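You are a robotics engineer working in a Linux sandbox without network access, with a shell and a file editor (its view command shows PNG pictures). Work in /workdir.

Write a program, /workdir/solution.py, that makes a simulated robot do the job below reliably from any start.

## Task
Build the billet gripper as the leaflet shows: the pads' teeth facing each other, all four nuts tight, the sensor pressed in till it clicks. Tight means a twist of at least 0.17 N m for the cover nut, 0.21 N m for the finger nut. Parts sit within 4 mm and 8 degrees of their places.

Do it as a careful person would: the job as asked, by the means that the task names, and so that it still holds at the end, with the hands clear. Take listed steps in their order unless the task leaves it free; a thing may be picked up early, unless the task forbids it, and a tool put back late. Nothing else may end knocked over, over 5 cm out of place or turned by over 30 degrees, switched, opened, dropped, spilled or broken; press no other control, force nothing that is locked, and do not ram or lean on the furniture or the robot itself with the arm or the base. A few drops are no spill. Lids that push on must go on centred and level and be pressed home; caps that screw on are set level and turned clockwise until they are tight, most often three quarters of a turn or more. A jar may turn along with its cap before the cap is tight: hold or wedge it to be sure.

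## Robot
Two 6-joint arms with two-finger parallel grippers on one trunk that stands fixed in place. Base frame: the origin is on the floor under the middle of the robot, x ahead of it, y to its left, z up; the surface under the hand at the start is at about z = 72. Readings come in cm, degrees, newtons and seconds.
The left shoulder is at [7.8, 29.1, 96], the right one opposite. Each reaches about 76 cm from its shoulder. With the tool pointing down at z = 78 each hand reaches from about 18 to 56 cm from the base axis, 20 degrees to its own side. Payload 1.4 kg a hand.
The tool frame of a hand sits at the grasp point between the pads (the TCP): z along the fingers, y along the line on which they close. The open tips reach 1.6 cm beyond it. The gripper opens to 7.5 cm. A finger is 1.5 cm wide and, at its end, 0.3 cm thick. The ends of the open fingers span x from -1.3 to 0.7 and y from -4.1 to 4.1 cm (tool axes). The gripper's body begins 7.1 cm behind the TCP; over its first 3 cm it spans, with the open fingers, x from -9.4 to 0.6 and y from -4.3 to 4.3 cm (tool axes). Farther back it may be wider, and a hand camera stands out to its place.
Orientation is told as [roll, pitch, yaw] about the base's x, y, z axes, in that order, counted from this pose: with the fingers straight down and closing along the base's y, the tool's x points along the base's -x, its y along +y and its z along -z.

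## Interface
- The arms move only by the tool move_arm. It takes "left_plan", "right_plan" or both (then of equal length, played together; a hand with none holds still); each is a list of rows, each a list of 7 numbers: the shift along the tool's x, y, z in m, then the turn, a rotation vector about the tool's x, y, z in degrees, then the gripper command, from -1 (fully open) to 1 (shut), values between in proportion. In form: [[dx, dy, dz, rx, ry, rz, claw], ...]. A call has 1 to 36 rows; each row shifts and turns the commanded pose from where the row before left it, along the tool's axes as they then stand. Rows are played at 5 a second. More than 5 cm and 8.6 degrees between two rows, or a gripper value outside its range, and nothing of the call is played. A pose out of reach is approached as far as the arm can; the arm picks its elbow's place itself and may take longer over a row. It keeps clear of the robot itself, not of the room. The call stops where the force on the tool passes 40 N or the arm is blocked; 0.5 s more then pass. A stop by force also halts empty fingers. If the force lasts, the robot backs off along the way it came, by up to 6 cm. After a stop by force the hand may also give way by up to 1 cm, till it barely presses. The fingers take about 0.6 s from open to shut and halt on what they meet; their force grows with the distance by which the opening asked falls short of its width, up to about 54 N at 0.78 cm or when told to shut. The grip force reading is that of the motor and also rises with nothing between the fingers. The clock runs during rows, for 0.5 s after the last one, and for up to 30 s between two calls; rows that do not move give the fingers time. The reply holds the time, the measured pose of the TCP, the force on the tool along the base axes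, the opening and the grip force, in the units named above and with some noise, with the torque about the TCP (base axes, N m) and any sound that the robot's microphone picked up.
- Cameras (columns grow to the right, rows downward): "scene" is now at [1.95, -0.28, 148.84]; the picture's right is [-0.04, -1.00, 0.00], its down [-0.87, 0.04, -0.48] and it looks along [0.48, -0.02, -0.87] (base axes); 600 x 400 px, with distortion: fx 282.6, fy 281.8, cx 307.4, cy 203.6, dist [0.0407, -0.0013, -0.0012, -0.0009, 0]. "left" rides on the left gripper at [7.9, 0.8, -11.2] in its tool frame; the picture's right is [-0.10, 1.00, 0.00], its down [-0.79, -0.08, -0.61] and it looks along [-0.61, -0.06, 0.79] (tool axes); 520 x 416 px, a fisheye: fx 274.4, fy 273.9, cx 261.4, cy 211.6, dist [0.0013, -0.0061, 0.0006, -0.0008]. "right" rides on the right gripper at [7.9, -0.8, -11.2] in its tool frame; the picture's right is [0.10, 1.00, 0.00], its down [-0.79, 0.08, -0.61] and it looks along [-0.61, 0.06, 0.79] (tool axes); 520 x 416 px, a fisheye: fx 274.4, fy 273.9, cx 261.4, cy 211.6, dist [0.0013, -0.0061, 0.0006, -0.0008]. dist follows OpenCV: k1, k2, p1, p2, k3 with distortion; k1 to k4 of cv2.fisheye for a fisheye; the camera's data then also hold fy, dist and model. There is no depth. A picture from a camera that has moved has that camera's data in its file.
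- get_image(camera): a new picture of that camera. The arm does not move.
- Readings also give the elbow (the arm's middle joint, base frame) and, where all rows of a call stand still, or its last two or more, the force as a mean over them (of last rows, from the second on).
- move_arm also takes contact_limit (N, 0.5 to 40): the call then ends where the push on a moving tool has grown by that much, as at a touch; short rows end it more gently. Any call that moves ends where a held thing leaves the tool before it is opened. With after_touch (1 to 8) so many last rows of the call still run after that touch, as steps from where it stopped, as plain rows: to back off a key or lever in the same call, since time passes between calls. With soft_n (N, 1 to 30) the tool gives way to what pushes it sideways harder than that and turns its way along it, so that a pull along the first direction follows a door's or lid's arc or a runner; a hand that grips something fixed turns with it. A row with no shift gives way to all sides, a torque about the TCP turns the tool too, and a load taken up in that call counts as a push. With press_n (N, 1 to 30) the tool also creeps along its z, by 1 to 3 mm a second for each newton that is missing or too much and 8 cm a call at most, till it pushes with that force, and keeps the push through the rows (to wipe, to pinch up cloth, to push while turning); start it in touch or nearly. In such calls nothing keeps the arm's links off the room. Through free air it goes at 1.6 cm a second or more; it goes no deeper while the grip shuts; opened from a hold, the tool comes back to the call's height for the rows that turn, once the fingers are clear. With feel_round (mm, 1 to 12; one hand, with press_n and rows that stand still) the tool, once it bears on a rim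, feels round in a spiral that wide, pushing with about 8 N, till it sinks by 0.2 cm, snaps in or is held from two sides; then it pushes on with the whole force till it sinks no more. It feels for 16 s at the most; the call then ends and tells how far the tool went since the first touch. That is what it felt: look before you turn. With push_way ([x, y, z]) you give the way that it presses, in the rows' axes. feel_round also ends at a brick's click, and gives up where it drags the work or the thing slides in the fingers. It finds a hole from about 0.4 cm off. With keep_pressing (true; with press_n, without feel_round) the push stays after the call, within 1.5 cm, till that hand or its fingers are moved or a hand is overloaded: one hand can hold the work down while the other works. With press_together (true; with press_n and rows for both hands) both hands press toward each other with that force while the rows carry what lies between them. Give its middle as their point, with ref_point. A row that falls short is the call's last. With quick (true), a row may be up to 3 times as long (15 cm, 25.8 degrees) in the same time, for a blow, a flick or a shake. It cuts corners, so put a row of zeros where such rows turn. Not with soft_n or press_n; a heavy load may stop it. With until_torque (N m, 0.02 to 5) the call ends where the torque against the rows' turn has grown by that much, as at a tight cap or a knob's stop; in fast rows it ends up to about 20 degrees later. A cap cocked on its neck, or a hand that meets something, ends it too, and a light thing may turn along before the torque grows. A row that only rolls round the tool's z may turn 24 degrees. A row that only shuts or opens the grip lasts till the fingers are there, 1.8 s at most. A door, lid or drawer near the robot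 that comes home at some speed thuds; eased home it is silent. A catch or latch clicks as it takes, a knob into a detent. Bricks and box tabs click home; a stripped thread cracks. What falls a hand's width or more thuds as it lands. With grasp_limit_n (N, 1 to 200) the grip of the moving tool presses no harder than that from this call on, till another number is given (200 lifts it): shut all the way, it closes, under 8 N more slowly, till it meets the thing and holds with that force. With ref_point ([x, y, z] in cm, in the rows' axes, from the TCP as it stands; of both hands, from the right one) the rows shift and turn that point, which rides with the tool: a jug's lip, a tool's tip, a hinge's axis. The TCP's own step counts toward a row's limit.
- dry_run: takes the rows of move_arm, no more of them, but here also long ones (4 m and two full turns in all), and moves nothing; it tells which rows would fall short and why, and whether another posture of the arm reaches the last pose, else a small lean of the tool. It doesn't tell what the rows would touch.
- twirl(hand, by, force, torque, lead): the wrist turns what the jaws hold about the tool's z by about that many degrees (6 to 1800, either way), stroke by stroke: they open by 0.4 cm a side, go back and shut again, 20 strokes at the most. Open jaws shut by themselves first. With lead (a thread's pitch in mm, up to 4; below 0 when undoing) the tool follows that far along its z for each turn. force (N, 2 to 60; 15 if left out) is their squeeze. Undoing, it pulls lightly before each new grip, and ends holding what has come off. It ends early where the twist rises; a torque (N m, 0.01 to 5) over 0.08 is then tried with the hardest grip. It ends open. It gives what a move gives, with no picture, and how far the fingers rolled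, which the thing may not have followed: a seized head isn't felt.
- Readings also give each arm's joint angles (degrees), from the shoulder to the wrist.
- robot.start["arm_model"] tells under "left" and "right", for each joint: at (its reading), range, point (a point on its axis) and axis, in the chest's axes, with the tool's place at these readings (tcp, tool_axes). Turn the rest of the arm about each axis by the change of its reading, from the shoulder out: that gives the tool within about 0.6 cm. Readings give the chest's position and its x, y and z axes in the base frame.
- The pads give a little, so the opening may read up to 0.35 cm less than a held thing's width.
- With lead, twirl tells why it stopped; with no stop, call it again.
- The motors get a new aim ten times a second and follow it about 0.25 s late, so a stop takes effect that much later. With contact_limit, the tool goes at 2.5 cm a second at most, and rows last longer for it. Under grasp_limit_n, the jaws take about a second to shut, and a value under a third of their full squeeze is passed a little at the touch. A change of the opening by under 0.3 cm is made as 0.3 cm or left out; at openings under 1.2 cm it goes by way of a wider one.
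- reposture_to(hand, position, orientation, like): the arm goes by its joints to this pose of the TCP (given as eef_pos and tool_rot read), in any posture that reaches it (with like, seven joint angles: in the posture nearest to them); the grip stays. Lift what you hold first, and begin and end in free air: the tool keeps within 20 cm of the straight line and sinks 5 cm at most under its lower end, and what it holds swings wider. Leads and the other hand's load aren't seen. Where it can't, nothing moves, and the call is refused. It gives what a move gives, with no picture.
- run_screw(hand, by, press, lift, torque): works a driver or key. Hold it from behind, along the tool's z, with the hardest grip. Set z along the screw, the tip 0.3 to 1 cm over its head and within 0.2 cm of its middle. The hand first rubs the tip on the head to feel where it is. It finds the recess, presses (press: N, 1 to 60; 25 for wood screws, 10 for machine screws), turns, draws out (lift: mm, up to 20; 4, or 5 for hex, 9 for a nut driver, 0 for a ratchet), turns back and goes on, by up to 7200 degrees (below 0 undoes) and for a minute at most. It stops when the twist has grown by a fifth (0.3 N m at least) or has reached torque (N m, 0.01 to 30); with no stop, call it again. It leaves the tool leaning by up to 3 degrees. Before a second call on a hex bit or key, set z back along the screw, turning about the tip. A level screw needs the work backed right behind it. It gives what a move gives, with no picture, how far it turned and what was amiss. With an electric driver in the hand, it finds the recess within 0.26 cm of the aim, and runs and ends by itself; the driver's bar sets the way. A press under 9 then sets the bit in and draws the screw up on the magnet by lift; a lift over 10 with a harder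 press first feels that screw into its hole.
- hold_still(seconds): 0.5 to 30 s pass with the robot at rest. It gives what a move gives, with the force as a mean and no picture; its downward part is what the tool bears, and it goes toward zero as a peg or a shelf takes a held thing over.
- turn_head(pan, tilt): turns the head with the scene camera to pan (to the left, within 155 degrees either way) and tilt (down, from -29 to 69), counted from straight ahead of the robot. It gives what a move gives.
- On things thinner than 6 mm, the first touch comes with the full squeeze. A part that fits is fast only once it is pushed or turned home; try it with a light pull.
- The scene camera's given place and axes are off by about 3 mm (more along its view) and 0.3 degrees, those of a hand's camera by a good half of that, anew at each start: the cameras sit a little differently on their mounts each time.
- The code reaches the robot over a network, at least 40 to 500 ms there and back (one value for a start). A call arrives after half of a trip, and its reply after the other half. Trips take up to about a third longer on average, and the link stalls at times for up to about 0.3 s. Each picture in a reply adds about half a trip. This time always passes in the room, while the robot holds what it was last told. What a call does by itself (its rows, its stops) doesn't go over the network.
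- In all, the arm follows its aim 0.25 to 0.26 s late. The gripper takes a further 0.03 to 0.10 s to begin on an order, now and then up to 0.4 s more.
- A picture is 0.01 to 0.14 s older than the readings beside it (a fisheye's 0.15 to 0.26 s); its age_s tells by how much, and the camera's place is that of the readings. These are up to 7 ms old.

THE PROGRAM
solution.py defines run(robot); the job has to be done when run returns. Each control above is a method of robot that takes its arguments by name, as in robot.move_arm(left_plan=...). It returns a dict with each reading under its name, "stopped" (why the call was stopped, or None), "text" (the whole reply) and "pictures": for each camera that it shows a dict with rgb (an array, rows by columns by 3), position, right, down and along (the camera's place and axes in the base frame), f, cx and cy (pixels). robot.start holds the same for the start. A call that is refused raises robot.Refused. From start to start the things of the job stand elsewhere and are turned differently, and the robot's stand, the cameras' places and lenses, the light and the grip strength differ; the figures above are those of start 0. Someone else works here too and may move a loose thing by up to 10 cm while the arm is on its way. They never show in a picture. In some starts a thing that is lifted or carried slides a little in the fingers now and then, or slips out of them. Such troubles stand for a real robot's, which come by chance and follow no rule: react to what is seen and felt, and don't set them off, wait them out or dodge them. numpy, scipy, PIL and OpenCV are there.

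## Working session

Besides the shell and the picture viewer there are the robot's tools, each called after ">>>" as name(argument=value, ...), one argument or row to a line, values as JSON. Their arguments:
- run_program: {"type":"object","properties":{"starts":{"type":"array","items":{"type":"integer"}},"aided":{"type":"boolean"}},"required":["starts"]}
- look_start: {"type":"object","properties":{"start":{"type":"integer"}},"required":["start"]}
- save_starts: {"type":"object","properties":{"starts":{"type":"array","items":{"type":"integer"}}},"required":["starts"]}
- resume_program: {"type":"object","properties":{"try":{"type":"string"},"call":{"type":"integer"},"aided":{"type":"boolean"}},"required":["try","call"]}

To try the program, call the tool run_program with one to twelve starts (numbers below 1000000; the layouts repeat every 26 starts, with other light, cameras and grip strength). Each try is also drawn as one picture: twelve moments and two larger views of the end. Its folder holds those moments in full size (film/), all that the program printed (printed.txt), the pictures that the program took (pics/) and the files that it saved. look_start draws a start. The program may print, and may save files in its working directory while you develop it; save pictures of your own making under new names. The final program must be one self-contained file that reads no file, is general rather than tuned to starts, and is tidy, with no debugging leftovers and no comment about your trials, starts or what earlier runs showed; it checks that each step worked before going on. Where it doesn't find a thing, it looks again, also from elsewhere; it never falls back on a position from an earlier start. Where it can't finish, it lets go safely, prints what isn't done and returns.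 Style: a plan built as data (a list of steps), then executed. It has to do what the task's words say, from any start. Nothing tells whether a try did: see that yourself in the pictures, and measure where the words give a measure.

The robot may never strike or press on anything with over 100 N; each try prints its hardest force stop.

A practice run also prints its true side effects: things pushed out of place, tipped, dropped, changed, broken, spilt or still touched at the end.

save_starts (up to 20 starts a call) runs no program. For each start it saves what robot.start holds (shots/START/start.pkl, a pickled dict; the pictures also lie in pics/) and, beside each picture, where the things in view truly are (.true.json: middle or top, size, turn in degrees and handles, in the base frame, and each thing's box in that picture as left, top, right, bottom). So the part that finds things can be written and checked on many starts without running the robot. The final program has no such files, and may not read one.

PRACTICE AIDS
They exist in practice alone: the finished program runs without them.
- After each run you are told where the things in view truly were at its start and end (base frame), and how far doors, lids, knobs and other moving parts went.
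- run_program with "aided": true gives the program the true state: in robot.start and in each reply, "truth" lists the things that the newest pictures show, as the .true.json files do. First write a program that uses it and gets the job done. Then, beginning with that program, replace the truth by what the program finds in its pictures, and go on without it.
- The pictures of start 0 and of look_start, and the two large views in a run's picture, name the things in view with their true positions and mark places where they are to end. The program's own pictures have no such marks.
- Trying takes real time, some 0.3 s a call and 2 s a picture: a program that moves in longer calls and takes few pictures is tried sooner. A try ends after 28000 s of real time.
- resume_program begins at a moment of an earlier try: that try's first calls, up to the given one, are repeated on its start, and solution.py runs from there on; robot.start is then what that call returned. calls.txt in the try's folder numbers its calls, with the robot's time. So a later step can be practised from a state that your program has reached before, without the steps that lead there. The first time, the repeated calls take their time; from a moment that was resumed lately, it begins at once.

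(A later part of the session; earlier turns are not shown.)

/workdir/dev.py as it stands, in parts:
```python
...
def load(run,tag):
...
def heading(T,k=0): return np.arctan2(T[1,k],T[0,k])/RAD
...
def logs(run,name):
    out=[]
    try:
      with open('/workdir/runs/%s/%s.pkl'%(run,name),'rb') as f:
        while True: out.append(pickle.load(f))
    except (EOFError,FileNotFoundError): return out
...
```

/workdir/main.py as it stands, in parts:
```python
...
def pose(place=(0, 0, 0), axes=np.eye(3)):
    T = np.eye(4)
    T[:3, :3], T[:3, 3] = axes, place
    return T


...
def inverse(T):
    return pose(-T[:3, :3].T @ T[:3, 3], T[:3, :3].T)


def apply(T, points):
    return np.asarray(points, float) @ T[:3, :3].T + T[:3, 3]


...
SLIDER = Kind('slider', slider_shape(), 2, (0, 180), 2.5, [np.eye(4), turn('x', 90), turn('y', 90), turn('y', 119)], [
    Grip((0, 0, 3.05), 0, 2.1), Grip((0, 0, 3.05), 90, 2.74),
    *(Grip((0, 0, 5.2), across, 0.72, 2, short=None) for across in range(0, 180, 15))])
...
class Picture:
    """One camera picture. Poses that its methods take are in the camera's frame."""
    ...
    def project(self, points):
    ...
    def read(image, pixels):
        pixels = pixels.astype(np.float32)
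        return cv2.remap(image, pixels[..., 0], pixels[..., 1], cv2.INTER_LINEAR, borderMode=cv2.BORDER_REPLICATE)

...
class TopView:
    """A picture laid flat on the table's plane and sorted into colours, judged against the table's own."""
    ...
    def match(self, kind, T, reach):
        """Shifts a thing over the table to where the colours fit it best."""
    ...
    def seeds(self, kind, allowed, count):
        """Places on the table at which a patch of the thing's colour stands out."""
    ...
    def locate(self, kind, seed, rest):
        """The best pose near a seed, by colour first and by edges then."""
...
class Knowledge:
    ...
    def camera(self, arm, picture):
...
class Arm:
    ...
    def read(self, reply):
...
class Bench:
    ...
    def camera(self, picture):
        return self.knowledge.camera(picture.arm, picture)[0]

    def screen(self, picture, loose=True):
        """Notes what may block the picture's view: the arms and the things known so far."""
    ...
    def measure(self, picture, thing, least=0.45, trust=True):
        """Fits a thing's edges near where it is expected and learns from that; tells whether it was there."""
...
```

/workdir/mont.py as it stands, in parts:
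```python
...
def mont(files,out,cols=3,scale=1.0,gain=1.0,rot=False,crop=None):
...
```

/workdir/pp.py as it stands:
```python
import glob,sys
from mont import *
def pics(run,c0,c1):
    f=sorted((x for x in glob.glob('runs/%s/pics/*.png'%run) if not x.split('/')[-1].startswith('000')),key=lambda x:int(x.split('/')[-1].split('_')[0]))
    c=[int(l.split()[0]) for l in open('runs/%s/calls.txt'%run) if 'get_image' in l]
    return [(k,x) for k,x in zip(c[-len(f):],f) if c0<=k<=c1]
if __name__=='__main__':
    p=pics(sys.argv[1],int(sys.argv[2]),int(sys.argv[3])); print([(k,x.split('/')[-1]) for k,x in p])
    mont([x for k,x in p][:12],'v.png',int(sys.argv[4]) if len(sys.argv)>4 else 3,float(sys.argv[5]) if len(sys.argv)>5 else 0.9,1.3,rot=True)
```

```bash
cd /workdir; cat src/3_*
```

```text
# ---------------------------------------------------------------- pictures

class Picture:
    """One camera picture. Poses that its methods take are in the camera's frame."""

    def __init__(self, data):
        u, _, v = np.linalg.svd(np.array([data['right'], data['down'], data['along']], float).T)
        self.told = pose(data['position'], u @ v)
        self.focal = np.array([data['f'], data.get('fy', data['f'])])
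        self.centre = np.array([data['cx'], data['cy']])
        self.dist, self.fisheye = np.array(data['dist'], float), data['model'] == 'fisheye'
        self.rgb = np.asarray(data['rgb'])[..., :3].astype(np.float32)
        self.light = cv2.GaussianBlur(128 * (self.rgb / 128) ** 1.8, (0, 0), 0.6)
        self.screens = []

    def project(self, points):
        k = self.dist
        if self.fisheye:
            r = np.hypot(points[..., 0], points[..., 1])
            t = np.arctan2(r, points[..., 2])
            bent = t * np.polyval([*k[3::-1], 1], t * t)
            return self.centre + self.focal * points[..., :2] * (bent / np.maximum(r, 1e-9))[..., None]
        x, y = np.moveaxis(points[..., :2] / np.maximum(points[..., 2:], 1e-3), -1, 0)
        r = np.minimum(x * x + y * y, 9)
        radial = np.polyval([k[4], k[1], k[0], 1], r)
        return self.centre + self.focal * np.stack([x * radial + 2 * k[2] * x * y + k[3] * (r + 2 * x * x),
                                                    y * radial + 2 * k[3] * x * y + k[2] * (r + 2 * y * y)], -1)

    def shows(self, points, without=None):
        """Which points lie in the picture, with nothing known in front of them."""
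        pixels = self.project(points)
        seen = ((pixels > 3) & (pixels < np.array(self.rgb.shape[1::-1]) - 4)).all(1) & (points[:, 2] > 1)
        if self.fisheye:
            seen &= np.linalg.norm(pixels - self.centre, axis=1) < 272
        for owner, shape, T, grow in self.screens:
            if owner is None or owner is not without:
                back = inverse(T)
                seen[seen] = ~shape.hides(apply(back, points[seen]), back[:3, 3], grow)
        return seen

    @staticmethod
    def read(image, pixels):
        pixels = pixels.astype(np.float32)
        return cv2.remap(image, pixels[..., 0], pixels[..., 1], cv2.INTER_LINEAR, borderMode=cv2.BORDER_REPLICATE)

    def outline(self, shape, T, owner=None):
        """The visible edge points of a shape, their pixels, their normals and their weights."""
        eye = inverse(T)[:3, 3]
        points, tangents = shape.edges(eye)
        seen = ~shape.hides(points, eye)
        view = eye - shape.points
        seen[:len(view)] &= (view * shape.faces[:, :3]).sum(1) * (view * shape.faces[:, 3:]).sum(1) <= 0
        seen[seen] = self.shows(apply(T, points[seen]), owner)
        points, tangents = points[seen], tangents[seen]
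        pixels = self.project(apply(T, points))
        along = (self.project(apply(T, points + 0.01 * tangents)) - pixels) * 100
        length = np.maximum(np.linalg.norm(along, axis=1), 1e-9)
        return points, pixels, np.c_[-along[:, 1], along[:, 0]] / length[:, None], np.minimum(length * shape.step / 3, 1)

    def crossings(self, pixels, normals, reach):
        """Offsets and strengths of the picture's edges along each normal."""
        steps = np.arange(-reach - 0.5, reach + 0.75, 0.5)
        spots = pixels[:, None] + steps[None, :, None] * normals[:, None]
        side = np.c_[normals[:, 1], -normals[:, 0]][:, None]
        left, middle, right = (self.read(self.light, spots + k * side) for k in (-1, 0, 1))
        profile = (left + middle + right) / 3
        level = cv2.blur(profile.mean(2), (13, 1))[:, 1:-1] + 30

        def contrast(change):
            grey = change.mean(2, keepdims=True)
            return np.sqrt(grey[..., 0] ** 2 + 2 * ((change - grey) ** 2).sum(2)) / level

        g = np.maximum(contrast(profile[:, 2:] - profile[:, :-2]) - 0.35 * contrast((right - left)[:, 1:-1]), 0)
        a, b, c = g[:, :-2], g[:, 1:-1], g[:, 2:]
        offsets = steps[2:-2] + 0.25 * np.clip((a - c) / np.minimum(a - 2 * b + c, -1e-9), -1, 1)
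        return offsets, np.where((b >= a) & (b > c) & (b > 0.012), b * b / (b * b + 0.04 ** 2), 0)

    def motion(self, T, points, pixels):
        """How the pixels move for each small twist of the shape."""
        return np.stack([self.project(apply(T @ twist(e * 1e-4), points)) - pixels for e in np.eye(6)], -1) * 1e4

    def fit(self, shape, expected, doubt, start=None, owner=None, widths=(2.5, 1.5, 1, 0.7, 0.7)):
        """Draws the shape's edges onto the picture's; gives the pose, what the picture tells and how well it fits."""
        T, prior = expected if start is None else start, np.linalg.inv(doubt)
        for width in widths:
            points, pixels, normals, weights = self.outline(shape, T, owner)
            if weights.sum() < 3:
                return Fit(T, np.zeros((6, 6)), 0.0, 0.0)
            offsets, strengths = self.crossings(pixels, normals, np.ceil(2.5 * width + 1))
            J = np.einsum('nij,ni->nj', self.motion(T, points, pixels), normals)
            away, step = untwist(inverse(expected) @ T), np.zeros(6)
            for _ in range(4):
                pull = strengths * np.exp(-0.5 * ((offsets - (J @ step)[:, None]) / width) ** 2)
                total = pull.sum(1)
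                target = (pull * offsets).sum(1) / np.maximum(total, 1e-9)
                support = weights * total / (total + 0.25)
                told = J.T @ (J * support[:, None]) / width ** 2
                step = np.linalg.solve(told + prior, J.T @ (support * target) / width ** 2 - prior @ away)
            T = T @ twist(step)
        return Fit(T, told, support.sum() / weights.sum(), weights.sum())

    def slide(self, shape, T, reach, owner=None):
        """Swings the shape about the camera to where its edges match best, within so many pixels."""
        points, pixels, normals, weights = self.outline(shape, T, owner)
        if weights.sum() < 3:
            return T
        grey = self.light.mean(2, keepdims=True)
        layers = np.concatenate([grey, 1.41 * (self.light - grey)], 2)
        gx, gy = (cv2.Sobel(layers, cv2.CV_32F, *order) / (8 * (grey + 30)) for order in ((1, 0), (0, 1)))
        xx, xy, yy = (gx * gx).sum(2), (gx * gy).sum(2), (gy * gy).sum(2)
        grain = cv2.GaussianBlur(np.stack([xx - yy, 2 * xy], -1) / (xx + yy + 0.035 ** 2)[..., None], (0, 0), 1.5)
        grain = np.pad(grain, ((reach, reach), (reach, reach), (0, 0)))
        cells = np.round(pixels[:, ::-1]).astype(int)
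        low, high = cells.min(0), cells.max(0) + 1
        stencil = np.zeros((*(high - low), 2), np.float32)
        nx, ny = normals.T
        np.add.at(stencil, tuple((cells - low).T), np.c_[nx * nx - ny * ny, 2 * nx * ny] * weights[:, None])
        match = cv2.matchTemplate(grain[low[0]:high[0] + 2 * reach, low[1]:high[1] + 2 * reach], stencil, cv2.TM_CCORR)
        centre = apply(T, points.mean(0))[None]
        swing = np.linalg.pinv(self.motion(np.eye(4), centre, self.project(centre))[0, :, 3:])
        return twist(np.r_[0, 0, 0, swing @ (np.array(cv2.minMaxLoc(match)[3]) - reach)]) @ T


Fit = namedtuple('Fit', 'pose told quality amount')
Find = namedtuple('Find', 'score kind pose')

CELL = 0.25
CORNER, EXTENT = np.array([-15.0, -95.0]), np.array([480, 760])


def cells(points, size=CELL):
    return (np.asarray(points)[..., :2] - CORNER) / size


def places(low=(0, 0), high=EXTENT):
    """The points of the table's plane that a range of cells stands for."""
    i, j = np.meshgrid(np.arange(low[0], high[0]), np.arange(low[1], high[1]), indexing='ij')
    return np.stack([CORNER[0] + i * CELL, CORNER[1] + j * CELL, np.full(i.shape, TABLE)], -1)


def fill(image, spots, value):
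    cv2.fillConvexPoly(image, cv2.convexHull(np.round(spots[:, ::-1] * 16).astype(np.int32)), value, shift=4)


def disc(radius):
    return cv2.getStructuringElement(cv2.MORPH_ELLIPSE, (2 * radius + 1, 2 * radius + 1))


class TopView:
    """A picture laid flat on the table's plane and sorted into colours, judged against the table's own."""

    def __init__(self, picture, camera, bare=None, centre=None, radius=None, paper=None):
        self.picture, self.camera = picture, camera
        self.low, high = np.zeros(2, int), EXTENT
        if centre is not None:
            self.low, high = (np.clip(cells(centre) + k * radius / CELL, 0, EXTENT).astype(int) for k in (-1, 1))
        self.window = np.s_[self.low[0]:high[0], self.low[1]:high[1]]
        self.places = places(self.low, high)
        points = apply(inverse(camera), self.places)
        coarse = points[::2, ::2]
        seen = picture.shows(coarse.reshape(-1, 3)).reshape(coarse.shape[:2]).repeat(2, 0).repeat(2, 1)
        self.seen = seen[:points.shape[0], :points.shape[1]].astype(np.float32)
        self.ground = self.seen if paper is None else self.seen * ~paper[self.window]
        logs = np.log(picture.read(cv2.GaussianBlur(picture.rgb, (0, 0), 0.7), picture.project(points)) + 4)
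        tone = np.stack([logs[..., 0] - logs[..., 1], logs[..., 1] - logs[..., 2], logs.mean(2)], -1)
        self.colours = self.sort(tone - self.table_tone(tone, None if bare is None else bare[self.window]))

    def table_tone(self, tone, bare):
        """The bare table's colour at each place: known from before, or the commonest warm one in the middle."""
        seen = self.seen > 0
        if bare is not None and (seen & bare).sum() > 200:
            usual = np.median(tone[seen & bare], axis=0)
        else:
            rays = self.places - self.camera[:3, 3]
            middle = rays @ self.camera[:3, 2] > 0.9 * np.linalg.norm(rays, axis=2)
            warm = tone[seen & middle & (tone[..., 0] > -0.08) & (tone[..., 1] > 0.08) & (tone[..., 2] > 3.9)]
            warm = warm[::1 + len(warm) // 600] if len(warm) else tone[0]
            usual = warm[np.argmax((np.abs(warm[:, None] - warm) < [0.03, 0.03, 0.15]).all(2).sum(1))]
        local = usual
        for _ in range(2):
            plain = (seen & (np.abs(tone - local) < [0.06, 0.06, 0.25]).all(2)).astype(np.float32)[..., None]
            sums = cv2.blur(cv2.blur(np.concatenate([tone * plain, plain], 2), (61, 61)), (61, 61))
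            local = (sums[..., :3] + 0.02 * usual) / (sums[..., 3:] + 0.02)
        return local

    def sort(self, tone):
        red, warm, light = np.moveaxis(tone, -1, 0)
        neutral = ramp(warm, -0.07, -0.13) * ramp(warm, -0.42, -0.3) * ramp(red, -0.26, -0.18)
        dull = ramp(warm, 0.3, 0.15) * ramp(warm, -0.5, -0.35) * ramp(red, -0.35, -0.2)
        colours = dict(
            table=ramp(np.abs(red), 0.12, 0.06) * ramp(np.abs(warm), 0.13, 0.07) * ramp(light, 0.35, 0.2)
            * ramp(light, -0.9, -0.6),
            yellow=ramp(warm, 0.15, 0.35) * ramp(0.5 * warm - red, -0.04, 0.04) * ramp(red, -0.15, -0.05),
            orange=ramp(red, 0.1, 0.25) * ramp(red - 0.4 * warm, 0, 0.08),
            green=ramp(red, -0.2, -0.4) * ramp(warm, -0.1, 0.02),
            blue=ramp(warm, -0.3, -0.45),
            grey=neutral * ramp(light, -0.9, -0.65),
            metal=neutral,
            dark=dull * ramp(light, -0.4, -0.7),
            white=ramp(light, 0.15, 0.3) * dull,
            teal=ramp(red, -0.14, -0.2) * ramp(warm, -0.06, -0.12) * ramp(warm, -0.38, -0.3) * ramp(light, -0.3, -0.5))
        return {name: (layer * self.seen).astype(np.float32) for name, layer in colours.items()}

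    def shadow(self, points):
        """The cells in which the camera sees these points."""
        eye = self.camera[:3, 3]
        return cells(eye + (points - eye) * ((eye[2] - TABLE) / np.maximum(eye[2] - points[:, 2:], 2))) - self.low

    def cut(self, layer, low, high):
        inner, outer = np.clip(low, 0, layer.shape), np.clip(high, 0, layer.shape)
        piece = np.zeros(high - low, np.float32)
        if (outer > inner).all():
            (a, b), (c, d) = inner - low, outer - low
            piece[a:c, b:d] = layer[inner[0]:outer[0], inner[1]:outer[1]]
        return piece

    def match(self, kind, T, reach):
        """Shifts a thing over the table to where the colours fit it best."""
        eye = self.camera[:3, 3]
        whole = self.shadow(apply(T, kind.shape.corners()))
        low, high = np.floor(whole.min(0)).astype(int) - 5, np.ceil(whole.max(0)).astype(int) + 6
        if (high - low).max() > 200:
            return Find(-1.0, kind, T)
        names = [None] + list(self.colours)
        paint = np.zeros(high - low, np.uint8)
        for solid in sorted(kind.shape.solids, key=lambda s: -np.linalg.norm(apply(T, s.corners.mean(0)) - eye)):
            for corners, colour in [(solid.corners, solid.colour)] + (solid.marks if T[2, 2] > 0.5 else []):
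                fill(paint, self.shadow(apply(T, corners)) - low, 1 + names.index(colour))
        body = (paint > 0).astype(np.uint8)
        rim = cv2.dilate(body, disc(4)) > cv2.dilate(body, disc(1))
        paint[cv2.erode(body, disc(1)) == 0] = 0

        def total(layer, mask):
            return cv2.matchTemplate(self.cut(layer, low - reach, high + reach), mask.astype(np.float32), cv2.TM_CCORR)

        inside = paint > 1
        hits = sum(total(self.colours[names[k - 1]], paint == k) for k in np.unique(paint[inside]))
        around = total(self.ground * (0.6 * self.colours[kind.colour] + 0.4 * (1 - self.colours['table'])), rim)
        score = hits / (0.6 * total(self.seen, inside) + 0.4 * max(inside.sum(), 1)) \
            - (around + 0.3) / (total(self.ground, rim) + 1)
        near = score >= score.max() - 0.015
        near &= np.hypot(*(np.indices(score.shape).T - np.unravel_index(score.argmax(), score.shape)).T) < 3
        move = (np.argwhere(near).mean(0) - reach) * CELL * (1 - kind.size[2] / 2 / (eye[2] - TABLE))
        return Find(float(score.max()), kind, shift(*move) @ T)

    def seeds(self, kind, allowed, count):
        """Places on the table at which a patch of the thing's colour stands out."""
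        width = np.sort(kind.size[:2])[0] / CELL / 3
        layer = self.colours[kind.colour]
        if kind is HOUSING:
            layer = cv2.GaussianBlur(layer, (0, 0), width)
        blob = cv2.GaussianBlur(layer, (0, 0), width) - cv2.GaussianBlur(layer, (0, 0), 3 * width)
        peaks = (blob >= cv2.dilate(blob, disc(int(2 + kind.size[:2].max())))) & (blob > (0.02 if kind is HOUSING else 0.12))
        spots = np.argwhere(peaks & allowed)
        eye = self.camera[:3, 3]
        nearer = 1 - min(kind.size[2], kind.rests[0][2, 3] + kind.size[2]) * 0.4 / (eye[2] - TABLE)
        return [np.r_[(eye + (self.places[i, j] - eye) * nearer)[:2], TABLE]
                for i, j in spots[np.argsort(-blob[tuple(spots.T)])[:count]]]

    def locate(self, kind, seed, rest):
        """The best pose near a seed, by colour first and by edges then."""
        period, span = kind.period(rest), np.ptp(apply(rest, kind.shape.corners()), axis=0)[:2].max()
        headings = range(0, period, 10 if span > 8 else 15) if period else [0]
        if kind is HOUSING:
            headings = np.arctan2(seed[1], seed[0]) / RAD + np.arange(-80, 81, 10)
        finds = [self.match(kind, pose(seed) @ turn('z', a) @ rest, int(5 + span * 1.5)) for a in headings]
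        scores = np.array([find.score for find in finds])
        peaks = np.flatnonzero((scores >= np.roll(scores, 1)) & (scores >= np.roll(scores, -1))
                               & (scores > max(0.15, scores.max() - 0.2)))
        results = []
        for k in peaks[np.argsort(-scores[peaks])][:4]:
            T = finds[k].pose
            centre = pose(apply(T, kind.middle))
            rough = max((self.match(kind, centre @ turn('z', a) @ inverse(centre) @ T, 3)
                         for a in ((0, -3, 3, -6, 6) if period else (0,))), key=lambda find: find.score)
            level = adjoint(pose(axes=rough.pose[:3, :3].T))
            loose = 0.15 if self.picture.fisheye else 0.02
            fit = self.picture.fit(kind.shape, inverse(self.camera) @ rough.pose,
                                   level @ spread(0.4, 0.4, loose, 5 * loose, 5 * loose, 8) @ level.T,
                                   widths=(4, 2.5, 1.5, 1, 0.7) if self.picture.fisheye else (1, 0.7))
            results.append(Find((rough.score + fit.quality) / 2, kind, self.camera @ fit.pose))
        return results

    def handicap(self, find):
        """What counts against a find's attitude. A nut that is upside down shows more edges, and so fainter ones;
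        a finger has much the same outline either way up, but shows its pins only when upright."""
        upright, handicap = find.pose[2, 2], 0.02 * (find.kind.attitude(find.pose) > 0)
        if abs(upright) < 0.9:
            return handicap
        if find.kind is FINGER and self.picture.fisheye:
            spots = self.shadow(apply(find.pose, [(0, y, 0.6 + 0.6 * upright) for y in PINS]))
            blue = self.picture.read(cv2.erode(self.colours['blue'], disc(1)), spots[None, :, ::-1]).mean()
            return handicap + 0.1 * (blue if upright > 0 else 1 - blue)
        return handicap - 0.04 * (upright < 0 and find.kind.spins == ROUND)

    def find(self, kinds, allowed=None, upset=()):
        """The things in view, best first, no two in one place. The upset kinds may lie in any of their rests."""
        allowed = self.seen > 0 if allowed is None else allowed[self.window]
        finds = [find._replace(score=find.score - self.handicap(find)) for kind in kinds
                 for seed in self.seeds(kind, allowed, 4 + 3 * kind.count)
                 for rest in (kind.rests if kind in upset else kind.rests[:1]) for find in self.locate(kind, seed, rest)]
        kept, taken = [], np.zeros(self.seen.shape, np.uint8)
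        for find in sorted(finds, key=lambda find: -find.score):
            mask = np.zeros_like(taken)
            for solid in find.kind.shape.solids:
                fill(mask, self.shadow(apply(find.pose, solid.corners)), 1)
            mask &= self.colours[find.kind.colour] > 0.5
            if find.score > 0.3 and (mask & taken).sum() < 0.35 * mask.sum():
                kept.append(find)
                taken |= mask
        return kept
```

```bash
cd /workdir; cat mont.py; python -c "
from mont import *
mont(['runs/078_start107/pics/'+x for x in ['058_scene.png','061_right.png','063_right.png','068_left.png','074_right.png','012_scene.png']],'v.png',3,1.1,1.3,rot=True)"
```

```text
import cv2, numpy as np, sys, glob
def mont(files,out,cols=3,scale=1.0,gain=1.0,rot=False,crop=None):
    ims=[]
    for f in files:
        im=cv2.imread(f) if isinstance(f,str) else f
        if crop: im=im[crop[1]:crop[3],crop[0]:crop[2]]
        if rot: im=im[::-1,::-1].copy()
        im=cv2.resize(im,None,fx=scale,fy=scale,interpolation=cv2.INTER_CUBIC if scale>1 else cv2.INTER_AREA)
        if gain!=1: im=np.clip(255*(im/255.*gain)**0.8,0,255).astype(np.uint8)
        if isinstance(f,str): cv2.putText(im,f.split('/')[-1][:-4],(4,14),0,0.5,(0,255,255),1)
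        ims.append(im)
    h=max(i.shape[0] for i in ims); w=max(i.shape[1] for i in ims)
    ims=[cv2.copyMakeBorder(i,0,h-i.shape[0],0,w-i.shape[1],0) for i in ims]
    while len(ims)%cols: ims.append(np.zeros_like(ims[0]))
    cv2.imwrite(out,np.vstack([np.hstack(ims[i:i+cols]) for i in range(0,len(ims),cols)]))
```

View /workdir/v.png

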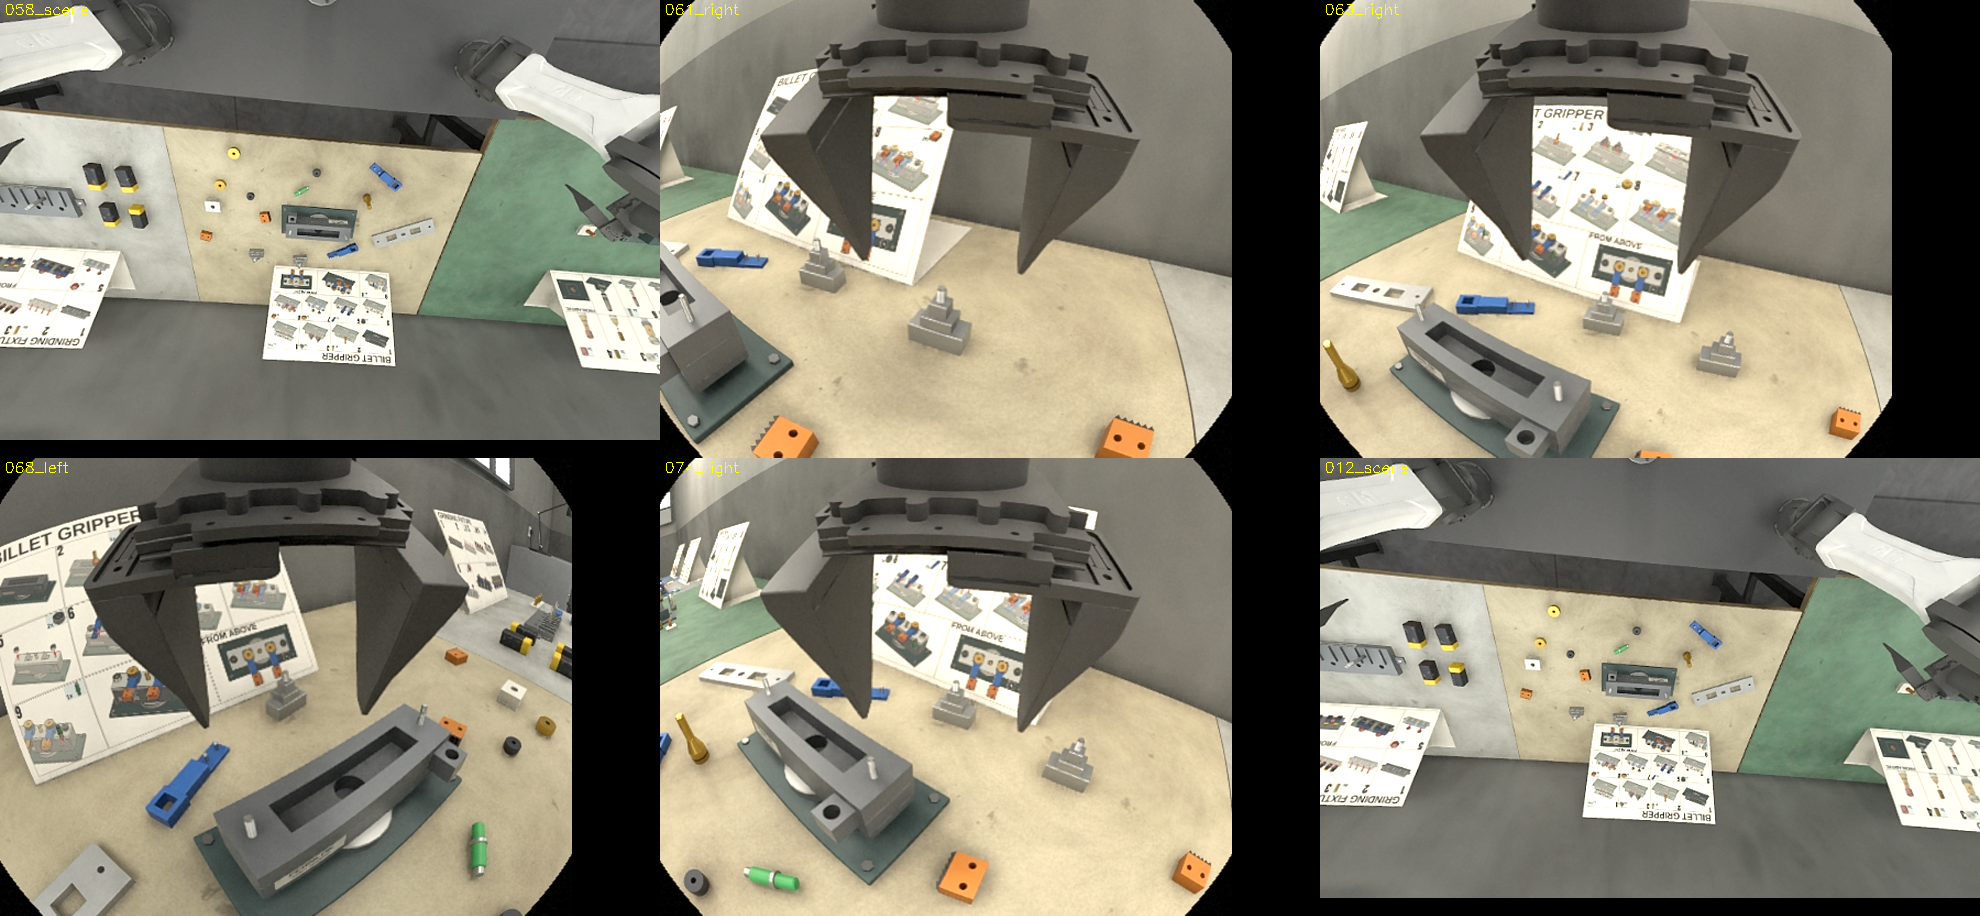

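```bash
cd /workdir; cat t46.py | head -30; cat pic.py | head -30; sed -n 150,175p dev.py; grep -n "def \|^class " src/4_*
```

```text
from dev import *
main.trace=lambda *a:None
b=load('078_start108','1'); stock(b)
im=np.zeros((*EXTENT,3),np.uint8); im[b.allowed]=(80,80,80); im[b.top]=(120,200,220); im[b.paper]=255
for t in b.knowledge.things: fill(im,cells(apply(t.pose,t.kind.shape.corners())),(0,0,255))
cv2.imwrite('v.png',im[::-1,::-1])
import sys,glob
from mont import *
def pics(run,calls):
    L=[l.split() for l in open('runs/%s/calls.txt'%run)]; F=sorted(glob.glob('runs/%s/pics/*.png'%run),key=lambda f:int(f.split('/')[-1].split('_')[0]))[3:]
    n=[int(l[0]) for l in L if len(l)>3 and l[3]=='get_image']
    return [F[n.index(c)] for c in calls]
if __name__=='__main__':
    print(pics(sys.argv[1],map(int,sys.argv[2:])))
    sys.stdout.close(); sys.stdout=keep
    L=[l.strip()[:110] for l in open('log.txt') if l.startswith(('Trouble','Not done','The hands'))]
    print('\n'.join(L[:8])); print('OFF:',v,'| cpu %.0f real %.0f MB %.0f'%(time.process_time(),time.time()-T0,resource.getrusage(0).ru_maxrss/1e3))

def tumble(b,thing,k):
    """practice only: lays a thing in rest k"""
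    kind=thing.kind
    def plan(fav=None):
        ob=b.obstacles(thing); options=grasps(kind,[kind.rests[kind.attitude(thing.pose)],kind.rests[k]]); after=[g._replace(tool=g.held,span=g.grip.width) for g in options]; best=None
        sites=b.free_spots(thing,[kind.rests[k]],3,5)[0]
        for a in b.arms:
            s=site_costs(kind,[thing.pose],a,options,ob,2.5); e=site_costs(kind,sites,a,after,ob,3.0); tot=s[0]+e[0]-.7*(a is fav)
            i,g=np.unravel_index(tot.argmin(),tot.shape)
            if np.isfinite(tot[i,g]) and (best is None or tot[i,g]<best.cost):
                A=thing.pose@s[1][0,g]; B=sites[i]@e[1][i,g]
                best=Carry(tot[i,g],a,options[g],Stop(A,A@options[g].tool,s[2][0,g]),Stop(B,B@after[g].tool,e[2][i,g]),False)
        return best
    for _ in range(3):
        c=plan()
        if not c: print('no plan to tumble',kind.name,k); return False
        c=b.take(thing,c,plan)
        if c: b.set_down(c.arm,c.target); return True
        thing=min(b.loose(kind),key=lambda t:np.linalg.norm(t.centre()-thing.centre()))
def shots(b,thing,tag):
    """practice only: close pictures for offline work"""
    point=thing.centre(); arm=min(b.arms,key=lambda a:np.linalg.norm(shoulder(a.side)-point)); out=[]
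4:class Thing:
7:    def __init__(self, kind, T, slot):
11:    def world(self):
14:    def centre(self):
17:    def credit(self):
22:class Knowledge:
38:    def __init__(self):
42:    def add_arm(self, arm):
52:    def redefine(self, slot, J, noise):
58:    def pick(self, slot, factor=np.eye(6)):
63:    def head_moved(self):
67:    def passing(self, arm):
70:    def arm_moved(self, arm, change):
75:    def distrust(self, arm, factor):
79:    def tool(self, arm):
87:    def camera(self, arm, picture):
96:    def frame(self, thing):
101:    def add(self, kind, T):
107:    def lay(self, thing, T, noise, support=None):
117:    def hold(self, thing, arm, meant, held, noise):
126:    def loosen(self, thing, noise, *riders):
132:    def expect_fingertips(self, arm):
138:    def expect(self, arm, picture, thing):
150:    def learn(self, expected, H, doubt, fit):
166:def read_pose(place, angles):
170:class Arm:
173:    def __init__(self, robot, name, knowledge):
181:    def note(self, reply):
185:    def read(self, reply):
197:    def error_terms(self, q=None):
204:    def error(self, q=None):
207:    def true_joints(self):
210:    def base(self):
214:    def tool(self, q=None):
218:    def joints_at(self, tools):
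221:    def out(self):
224:    def reading_for(self, T):
229:    def room_at(self, tools):
235:    def bar(self, T):
238:    def resync(self):
248:    def rows(self, poses):
251:    def gets_past(self, corners):
258:    def play(self, *commands, pace=1.0, wait=0, **options):
287:    def strain(self, q, force, point):
291:    def push(self, force, point=(0, 0, TIP)):
295:    def twist(self):
305:    def trail(self, q, way):
312:    def follow(self, *readings, **options):
324:    def open_to(self, opening):
328:    def set_jaws(self, opening, grasp_limit_n=200):
332:    def miss(self, goal, point):
337:    def nudge(self, change):
343:    def settle(self, goal, point=(0, 0, TIP), within=(0.08, 0.12, 1.0), tries=5):
360:    def glide(self, goal, pace=0.5, **options):
371:    def links(self, q=None):
376:    def carried(self):
380:    def lowest(self, tools):
384:    def balls(self, q=None):
393:    def shape(self):
```

```bash
cd /workdir; cat > t47.py <<'EOF'
from dev import *
import json,glob
from pp import pics
from mont import mont
main.trace=lambda *a:None
def picture_of(run,c,b):
    f=dict(pics(run,c,c))[c]; d=json.load(open(f[:-4]+'.json')); d['rgb']=cv2.imread(f)[:,:,::-1]
    return f,d
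if __name__=='__main__':
    run='078_start107'; b=load(run,'0')
    f,d=picture_of(run,49,b); print(f,{k:v for k,v in d.items() if k!='rgb'})
    P=logs(run,'play'); print([(p['c'],p['arm']) for p in P if 44<p['c']<58])
EOF
python t47.py; sed -n 78,100p src/4_*; sed -n 166,225p src/4_*
```

```text
runs/078_start107/pics/063_right.png {'position': [44.5, -12.31, 98.88], 'right': [-0.4239, 0.9036, -0.0616], 'down': [0.3075, 0.2077, 0.9286], 'along': [0.8519, 0.3748, -0.3659], 'f': 274.4, 'cx': 261.4, 'cy': 211.6, 'fy': 273.9, 'dist': [0.0013, -0.0061, 0.0006, -0.0008], 'model': 'fisheye', 'age_s': 0.24}
[(46, 'right'), (48, 'right'), (50, 'right'), (52, 'left'), (54, 'left'), (56, 'right')]

    def tool(self, arm):
        """The true tool pose, and its twist in the base frame for each error."""
        T, points, axes = chain(arm.side, arm.true_joints())
        J = np.zeros((6, self.SIZE))
        J[:, arm.slot][:, :24] = adjoint(arm.base()) @ np.vstack([np.cross(points, axes).T, axes.T]) * RAD @ arm.error_terms()
        J[:, arm.slot][:, self.BASE] = adjoint(pose(shoulder(arm.side)))
        return arm.base() @ T, J

    def camera(self, arm, picture):
        if arm is None:
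            T = picture.told @ twist(self.errors[self.HEAD])
            return T, self.pick(self.HEAD, adjoint(T))
        T, J = self.tool(arm)
        T = T @ arm.mount @ twist(self.errors[arm.slot][self.MOUNT])
        J[:, arm.slot][:, self.MOUNT] = adjoint(T)
        return T, J

    def frame(self, thing):
        T, J = (np.eye(4), 0) if thing.holder is None else self.tool(thing.holder)
        T = T @ thing.pose
        return T, J + self.pick(thing.slot, adjoint(T))

def read_pose(place, angles):
    return pose(place, Rotation.from_euler('xyz', angles, degrees=True).as_matrix()) @ DOWN


class Arm:
    """One arm. It keeps track of the commanded joints, since the soft joints rest off their command."""

    def __init__(self, robot, name, knowledge):
        self.robot, self.name, self.side, self.knowledge = robot, name, SIDES[name], knowledge
        self.slot = knowledge.add_arm(self)
        self.q, self.load, self.claw, self.mount, self.width, self.barred = None, None, -1.0, None, 0.0, []
        self.backlash, self.rest = np.zeros(6), aim((22, 54 * self.side, 99), 55 * self.side, 0)
        self.read(robot.start)
        self.command = self.q

    def note(self, reply):
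        for arm in self.knowledge.arms:
            arm.read(reply)

    def read(self, reply):
        self.reply = reply
        self.told = read_pose(reply[self.name + '_eef_pos'], reply[self.name + '_tool_rot'])
        q = joints(self.side, self.told)
        if not np.isfinite(q).all():
            q = np.delete(np.array(reply[self.name + '_joint angles'], float), 2)
        if self.q is not None:
            change = q - self.q
            self.knowledge.arm_moved(self, change)
            self.backlash = np.where(np.abs(change) > 3, 0.4 * np.sign(change), np.clip(self.backlash + change / 0.2, -1, 1))
        self.q, self.opening = q, reply[self.name + '_opening']

    def error_terms(self, q=None):
        """How the joints' errors follow from the filter's, as the arm stands or at rest in another posture."""
        lag = self.command - self.q if q is None else np.zeros(6)
        load = gravity_load(self.side, self.q if q is None else q) - STIFFNESS * lag
        play = 0.35 * np.tanh(lag / 0.2) + 0.65 * self.backlash * (q is None)
        return np.hstack([np.eye(6), np.diag(load), np.diag(play), np.eye(6)])

    def error(self, q=None):
        return self.error_terms(q) @ self.knowledge.errors[self.slot][:24]

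    def true_joints(self):
        return self.q + self.error()

    def base(self):
        """The motion that takes the arm from its nominal mount to its true one."""
        return pose(shoulder(self.side)) @ twist(self.knowledge.errors[self.slot][Knowledge.BASE]) @ pose(-shoulder(self.side))

    def tool(self, q=None):
        """The true tool pose, now or at one or many sets of true joint angles."""
        return self.base() @ forward(self.side, self.true_joints() if q is None else q)

    def joints_at(self, tools):
        return joints(self.side, inverse(self.base()) @ tools)

    def out(self):
        return gap(self.tool(), self.rest)[0] > 5

    def reading_for(self, T):
        """The joint readings at which the tool truly has this pose."""
```

```bash
cd /workdir; cat > t47.py <<'EOF'
from dev import *
import json,glob
from pp import pics
from mont import mont
def picture_of(run,c,b):
    f=dict(pics(run,c,c))[c]; d=json.load(open(f[:-4]+'.json')); d['rgb']=cv2.imread(f)[:,:,::-1]
    P=logs(run,'play')
    for a in b.arms:
        p=[p for p in P if p['arm']==a.name and p['c']<=c][-1]; a.q,a.command,a.opening=p['q1'],p['c1'],p['opening']
    pic=Picture(d); pic.arm=next((a for a in b.arms if a.name in f.split('/')[-1]),None)
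    return pic
if __name__=='__main__':
    main.trace=lambda *a:None
    run='078_start107'; ims=[]
    for c in (47,49,53,57,269):
        b=load(run,'0'); p=picture_of(run,c,b); b.measure(p,b.housing); b.screen(p,loose=False)
        v=TopView(p,b.camera(p),b.top,np.array([68,-4,72.]),17,b.paper)
        for seed in v.seeds(SLIDER,b.allowed[v.window],10):
            for f in v.locate(SLIDER,seed,SLIDER.rests[0]):
                r=v.match(SLIDER,f.pose,1).score
                if f.score>0.3: print(c,seed,f.pose[:3,3],'%.0f'%heading(f.pose),'score %.2f rough %.2f edge %.2f'%(f.score,r,2*f.score-r))
        rgb=p.read(p.rgb,p.project(apply(inverse(v.camera),v.places)))
        ims+=[rgb[::-1,::-1,::-1].astype(np.uint8),(np.dstack([v.colours['grey'],v.colours['table']*.5,v.colours['white']*.7+.3*b.paper[v.window]])*255).astype(np.uint8)[::-1,::-1]]
    mont(ims,'v.png',4,3)
EOF
python t47.py
```

```text
47 [ 71.24 -16.1   72.  ] [ 70.78 -16.35  71.87] 92 score 0.72 rough 0.73 edge 0.71
47 [71.46 -3.1  72.  ] [72.69 -0.82 71.81] 77 score 0.50 rough 0.60 edge 0.40
47 [71.46 -3.1  72.  ] [73.55 -0.01 71.91] -3 score 0.49 rough 0.64 edge 0.35
47 [71.46 -3.1  72.  ] [73.3   0.83 72.01] 137 score 0.52 rough 0.61 edge 0.43
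47 [ 75.21 -10.15  72.  ] [77.19 -8.52 71.82] 85 score 0.40 rough 0.43 edge 0.36
47 [ 75.21 -10.15  72.  ] [78.08 -8.99 72.04] 174 score 0.34 rough 0.41 edge 0.27
47 [76.09  1.52 72.  ] [73.7   0.03 72.  ] 170 score 0.49 rough 0.66 edge 0.33
47 [76.09  1.52 72.  ] [74.    0.22 71.92] 100 score 0.49 rough 0.61 edge 0.37
47 [74.33 -0.24 72.  ] [73.45 -0.04 71.94] -2 score 0.50 rough 0.64 edge 0.36
47 [74.33 -0.24 72.  ] [72.76 -0.76 71.93] 75 score 0.51 rough 0.62 edge 0.39
47 [74.33 -0.24 72.  ] [74.01  0.28 71.92] 100 score 0.49 rough 0.61 edge 0.37
47 [72.57 -0.9  72.  ] [73.58 -0.04 71.91] 176 score 0.49 rough 0.64 edge 0.35
47 [72.57 -0.9  72.  ] [72.75 -0.77 71.91] 75 score 0.51 rough 0.60 edge 0.41
47 [72.57 -0.9  72.  ] [73.29  0.83 72.01] 137 score 0.53 rough 0.61 edge 0.45
47 [75.43 -6.63 72.  ] [77.24 -7.66 71.87] 105 score 0.39 rough 0.43 edge 0.35
47 [75.43 -6.63 72.  ] [77.56 -8.87 71.85] 152 score 0.32 rough 0.43 edge 0.20
47 [78.07 -5.53 72.  ] [77.27 -7.63 71.86] 106 score 0.39 rough 0.44 edge 0.35
47 [78.07 -5.53 72.  ] [77.04 -8.62 71.88] 150 score 0.34 rough 0.40 edge 0.28
47 [75.21  7.69 72.  ] [77.79  6.89 71.92] 104 score 0.55 rough 0.60 edge 0.50
47 [75.21  7.69 72.  ] [78.01  6.89 71.88] 141 score 0.54 rough 0.76 edge 0.31
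49 [ 70.39 -15.25  72.  ] [ 70.74 -16.43  71.9 ] 92 score 0.67 rough 0.64 edge 0.70
49 [ 72.46 -16.63  72.  ] [ 70.75 -16.43  71.89] 92 score 0.67 rough 0.64 edge 0.70
49 [ 72.46 -16.63  72.  ] [ 70.75 -16.43  71.89] 92 score 0.66 rough 0.64 edge 0.68
49 [75.66 -9.06 72.  ] [78.03 -8.32 71.84] 6 score 0.46 rough 0.42 edge 0.50
49 [75.66 -9.06 72.  ] [77.5  -7.85 71.89] 92 score 0.44 rough 0.48 edge 0.40
49 [ 70.39 -17.54  72.  ] [ 70.73 -16.43  71.91] 92 score 0.67 rough 0.64 edge 0.70
49 [71.54 -2.65 72.  ] [73.48 -1.04 72.05] 89 score 0.51 rough 0.49 edge 0.53
49 [71.54 -2.65 72.  ] [73.69 -0.74 72.06] 105 score 0.54 rough 0.55 edge 0.53
49 [71.31 -0.13 72.  ] [73.45 -1.08 72.07] 88 score 0.51 rough 0.49 edge 0.54
49 [71.31 -0.13 72.  ] [73.66 -0.75 72.07] 106 score 0.54 rough 0.55 edge 0.53
49 [75.2  10.64 72.  ] [77.46  6.85 71.73] 99 score 0.61 rough 0.81 edge 0.40
49 [74.06 -0.81 72.  ] [73.7  -0.74 72.06] 104 score 0.54 rough 0.55 edge 0.53
49 [74.06 -0.81 72.  ] [73.5  -1.02 72.03] 90 score 0.52 rough 0.51 edge 0.52
49 [81.39 -9.06 72.  ] [78.72 -8.27 71.95] 3 score 0.44 rough 0.48 edge 0.40
49 [81.39 -9.06 72.  ] [77.55 -7.85 71.87] 92 score 0.45 rough 0.48 edge 0.41
49 [75.89  2.39 72.  ] [78.64  4.93 71.89] 125 score 0.59 rough 0.63 edge 0.55
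49 [75.89  2.39 72.  ] [77.2   6.61 71.93] 96 score 0.57 rough 0.81 edge 0.34
53 [75.5  13.06 72.  ] [78.51 11.91 71.97] -5 score 0.41 rough 0.57 edge 0.25
53 [75.5  13.06 72.  ] [77.11 12.52 71.85] 81 score 0.44 rough 0.50 edge 0.37
53 [75.27  5.82 72.  ] [78.69  6.44 71.9 ] 162 score 0.64 rough 0.51 edge 0.76
53 [75.27  5.82 72.  ] [77.7   3.58 72.01] 103 score 0.45 rough 0.60 edge 0.30
53 [70.98  0.62 72.  ] [72.12 -1.26 71.74] 99 score 0.52 rough 0.37 edge 0.67
53 [70.98  0.62 72.  ] [72.67 -1.41 72.07] 61 score 0.35 rough 0.30 edge 0.39
53 [ 81.15 -10.92  72.  ] [77.4  -7.47 71.79] 84 score 0.46 rough 0.46 edge 0.46
53 [ 81.15 -10.92  72.  ] [77.88 -8.35 72.  ] 36 score 0.42 rough 0.56 edge 0.28
53 [ 81.15 -10.92  72.  ] [77.64 -8.91 71.76] 157 score 0.39 rough 0.52 edge 0.26
53 [75.27 -7.3  72.  ] [77.35 -7.44 71.82] 86 score 0.46 rough 0.47 edge 0.44
53 [75.27 -7.3  72.  ] [77.49 -8.27 71.98] 30 score 0.41 rough 0.57 edge 0.26
53 [75.27 -7.3  72.  ] [77.4  -8.78 71.74] 156 score 0.40 rough 0.50 edge 0.29
53 [74.37 -1.87 72.  ] [72.37 -1.03 71.95] 121 score 0.38 rough 0.38 edge 0.39
53 [74.37 -1.87 72.  ] [72.1  -1.25 71.76] 99 score 0.50 rough 0.36 edge 0.64
53 [74.37 -1.87 72.  ] [73.15 -1.77 72.05] 53 score 0.35 rough 0.31 edge 0.40
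53 [74.37 -1.87 72.  ] [72.05 -1.28 71.92] 47 score 0.35 rough 0.32 edge 0.39
53 [78.21 -2.09 72.  ] [78.44  1.28 72.01] 163 score 0.34 rough 0.38 edge 0.31
57 [75.55 -6.07 72.  ] [78.53 -4.98 72.06] 16 score 0.42 rough 0.47 edge 0.38
57 [75.55 -6.07 72.  ] [77.38 -4.65 71.9 ] 80 score 0.36 rough 0.35 edge 0.37
57 [ 70.57 -15.36  72.  ] [ 70.76 -16.4   71.86] 92 score 0.67 rough 0.65 edge 0.69
57 [ 70.57 -15.36  72.  ] [ 70.77 -16.39  71.86] 92 score 0.67 rough 0.65 edge 0.69
57 [ 72.38 -16.49  72.  ] [ 70.76 -16.4   71.86] 92 score 0.68 rough 0.65 edge 0.71
57 [ 72.38 -16.49  72.  ] [ 70.86 -16.69  72.12] 53 score 0.48 rough 0.59 edge 0.37
57 [ 70.79 -17.4   72.  ] [ 70.76 -16.39  71.86] 92 score 0.67 rough 0.65 edge 0.69
57 [71.47 -2.67 72.  ] [73.41 -0.85 72.13] 80 score 0.50 rough 0.60 edge 0.41
57 [71.47 -2.67 72.  ] [73.65 -0.6  72.01] 113 score 0.54 rough 0.61 edge 0.47
57 [71.47 -2.67 72.  ] [73.57 -0.2  72.01] 31 score 0.43 rough 0.48 edge 0.37
57 [71.24 -0.4  72.  ] [73.18 -0.87 71.97] 64 score 0.49 rough 0.62 edge 0.35
57 [71.24 -0.4  72.  ] [73.64 -0.6  72.02] 113 score 0.54 rough 0.61 edge 0.47
57 [71.24 -0.4  72.  ] [73.13 -0.7  72.01] 170 score 0.45 rough 0.57 edge 0.32
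57 [75.32  7.76 72.  ] [77.3   6.74 71.77] 108 score 0.61 rough 0.77 edge 0.46
57 [75.32  7.76 72.  ] [77.63  6.92 71.74] 92 score 0.60 rough 0.84 edge 0.36
57 [74.19 -0.63 72.  ] [73.18 -1.12 72.03] 69 score 0.50 rough 0.60 edge 0.41
57 [74.19 -0.63 72.  ] [73.66 -0.59 72.  ] 113 score 0.55 rough 0.61 edge 0.48
57 [74.19 -0.63 72.  ] [73.51 -0.15 72.02] 31 score 0.42 rough 0.46 edge 0.39
57 [75.55  2.09 72.  ] [79.24  5.36 72.04] 137 score 0.58 rough 0.85 edge 0.30
57 [75.55  2.09 72.  ] [77.55  4.89 71.83] 90 score 0.47 rough 0.59 edge 0.36
```

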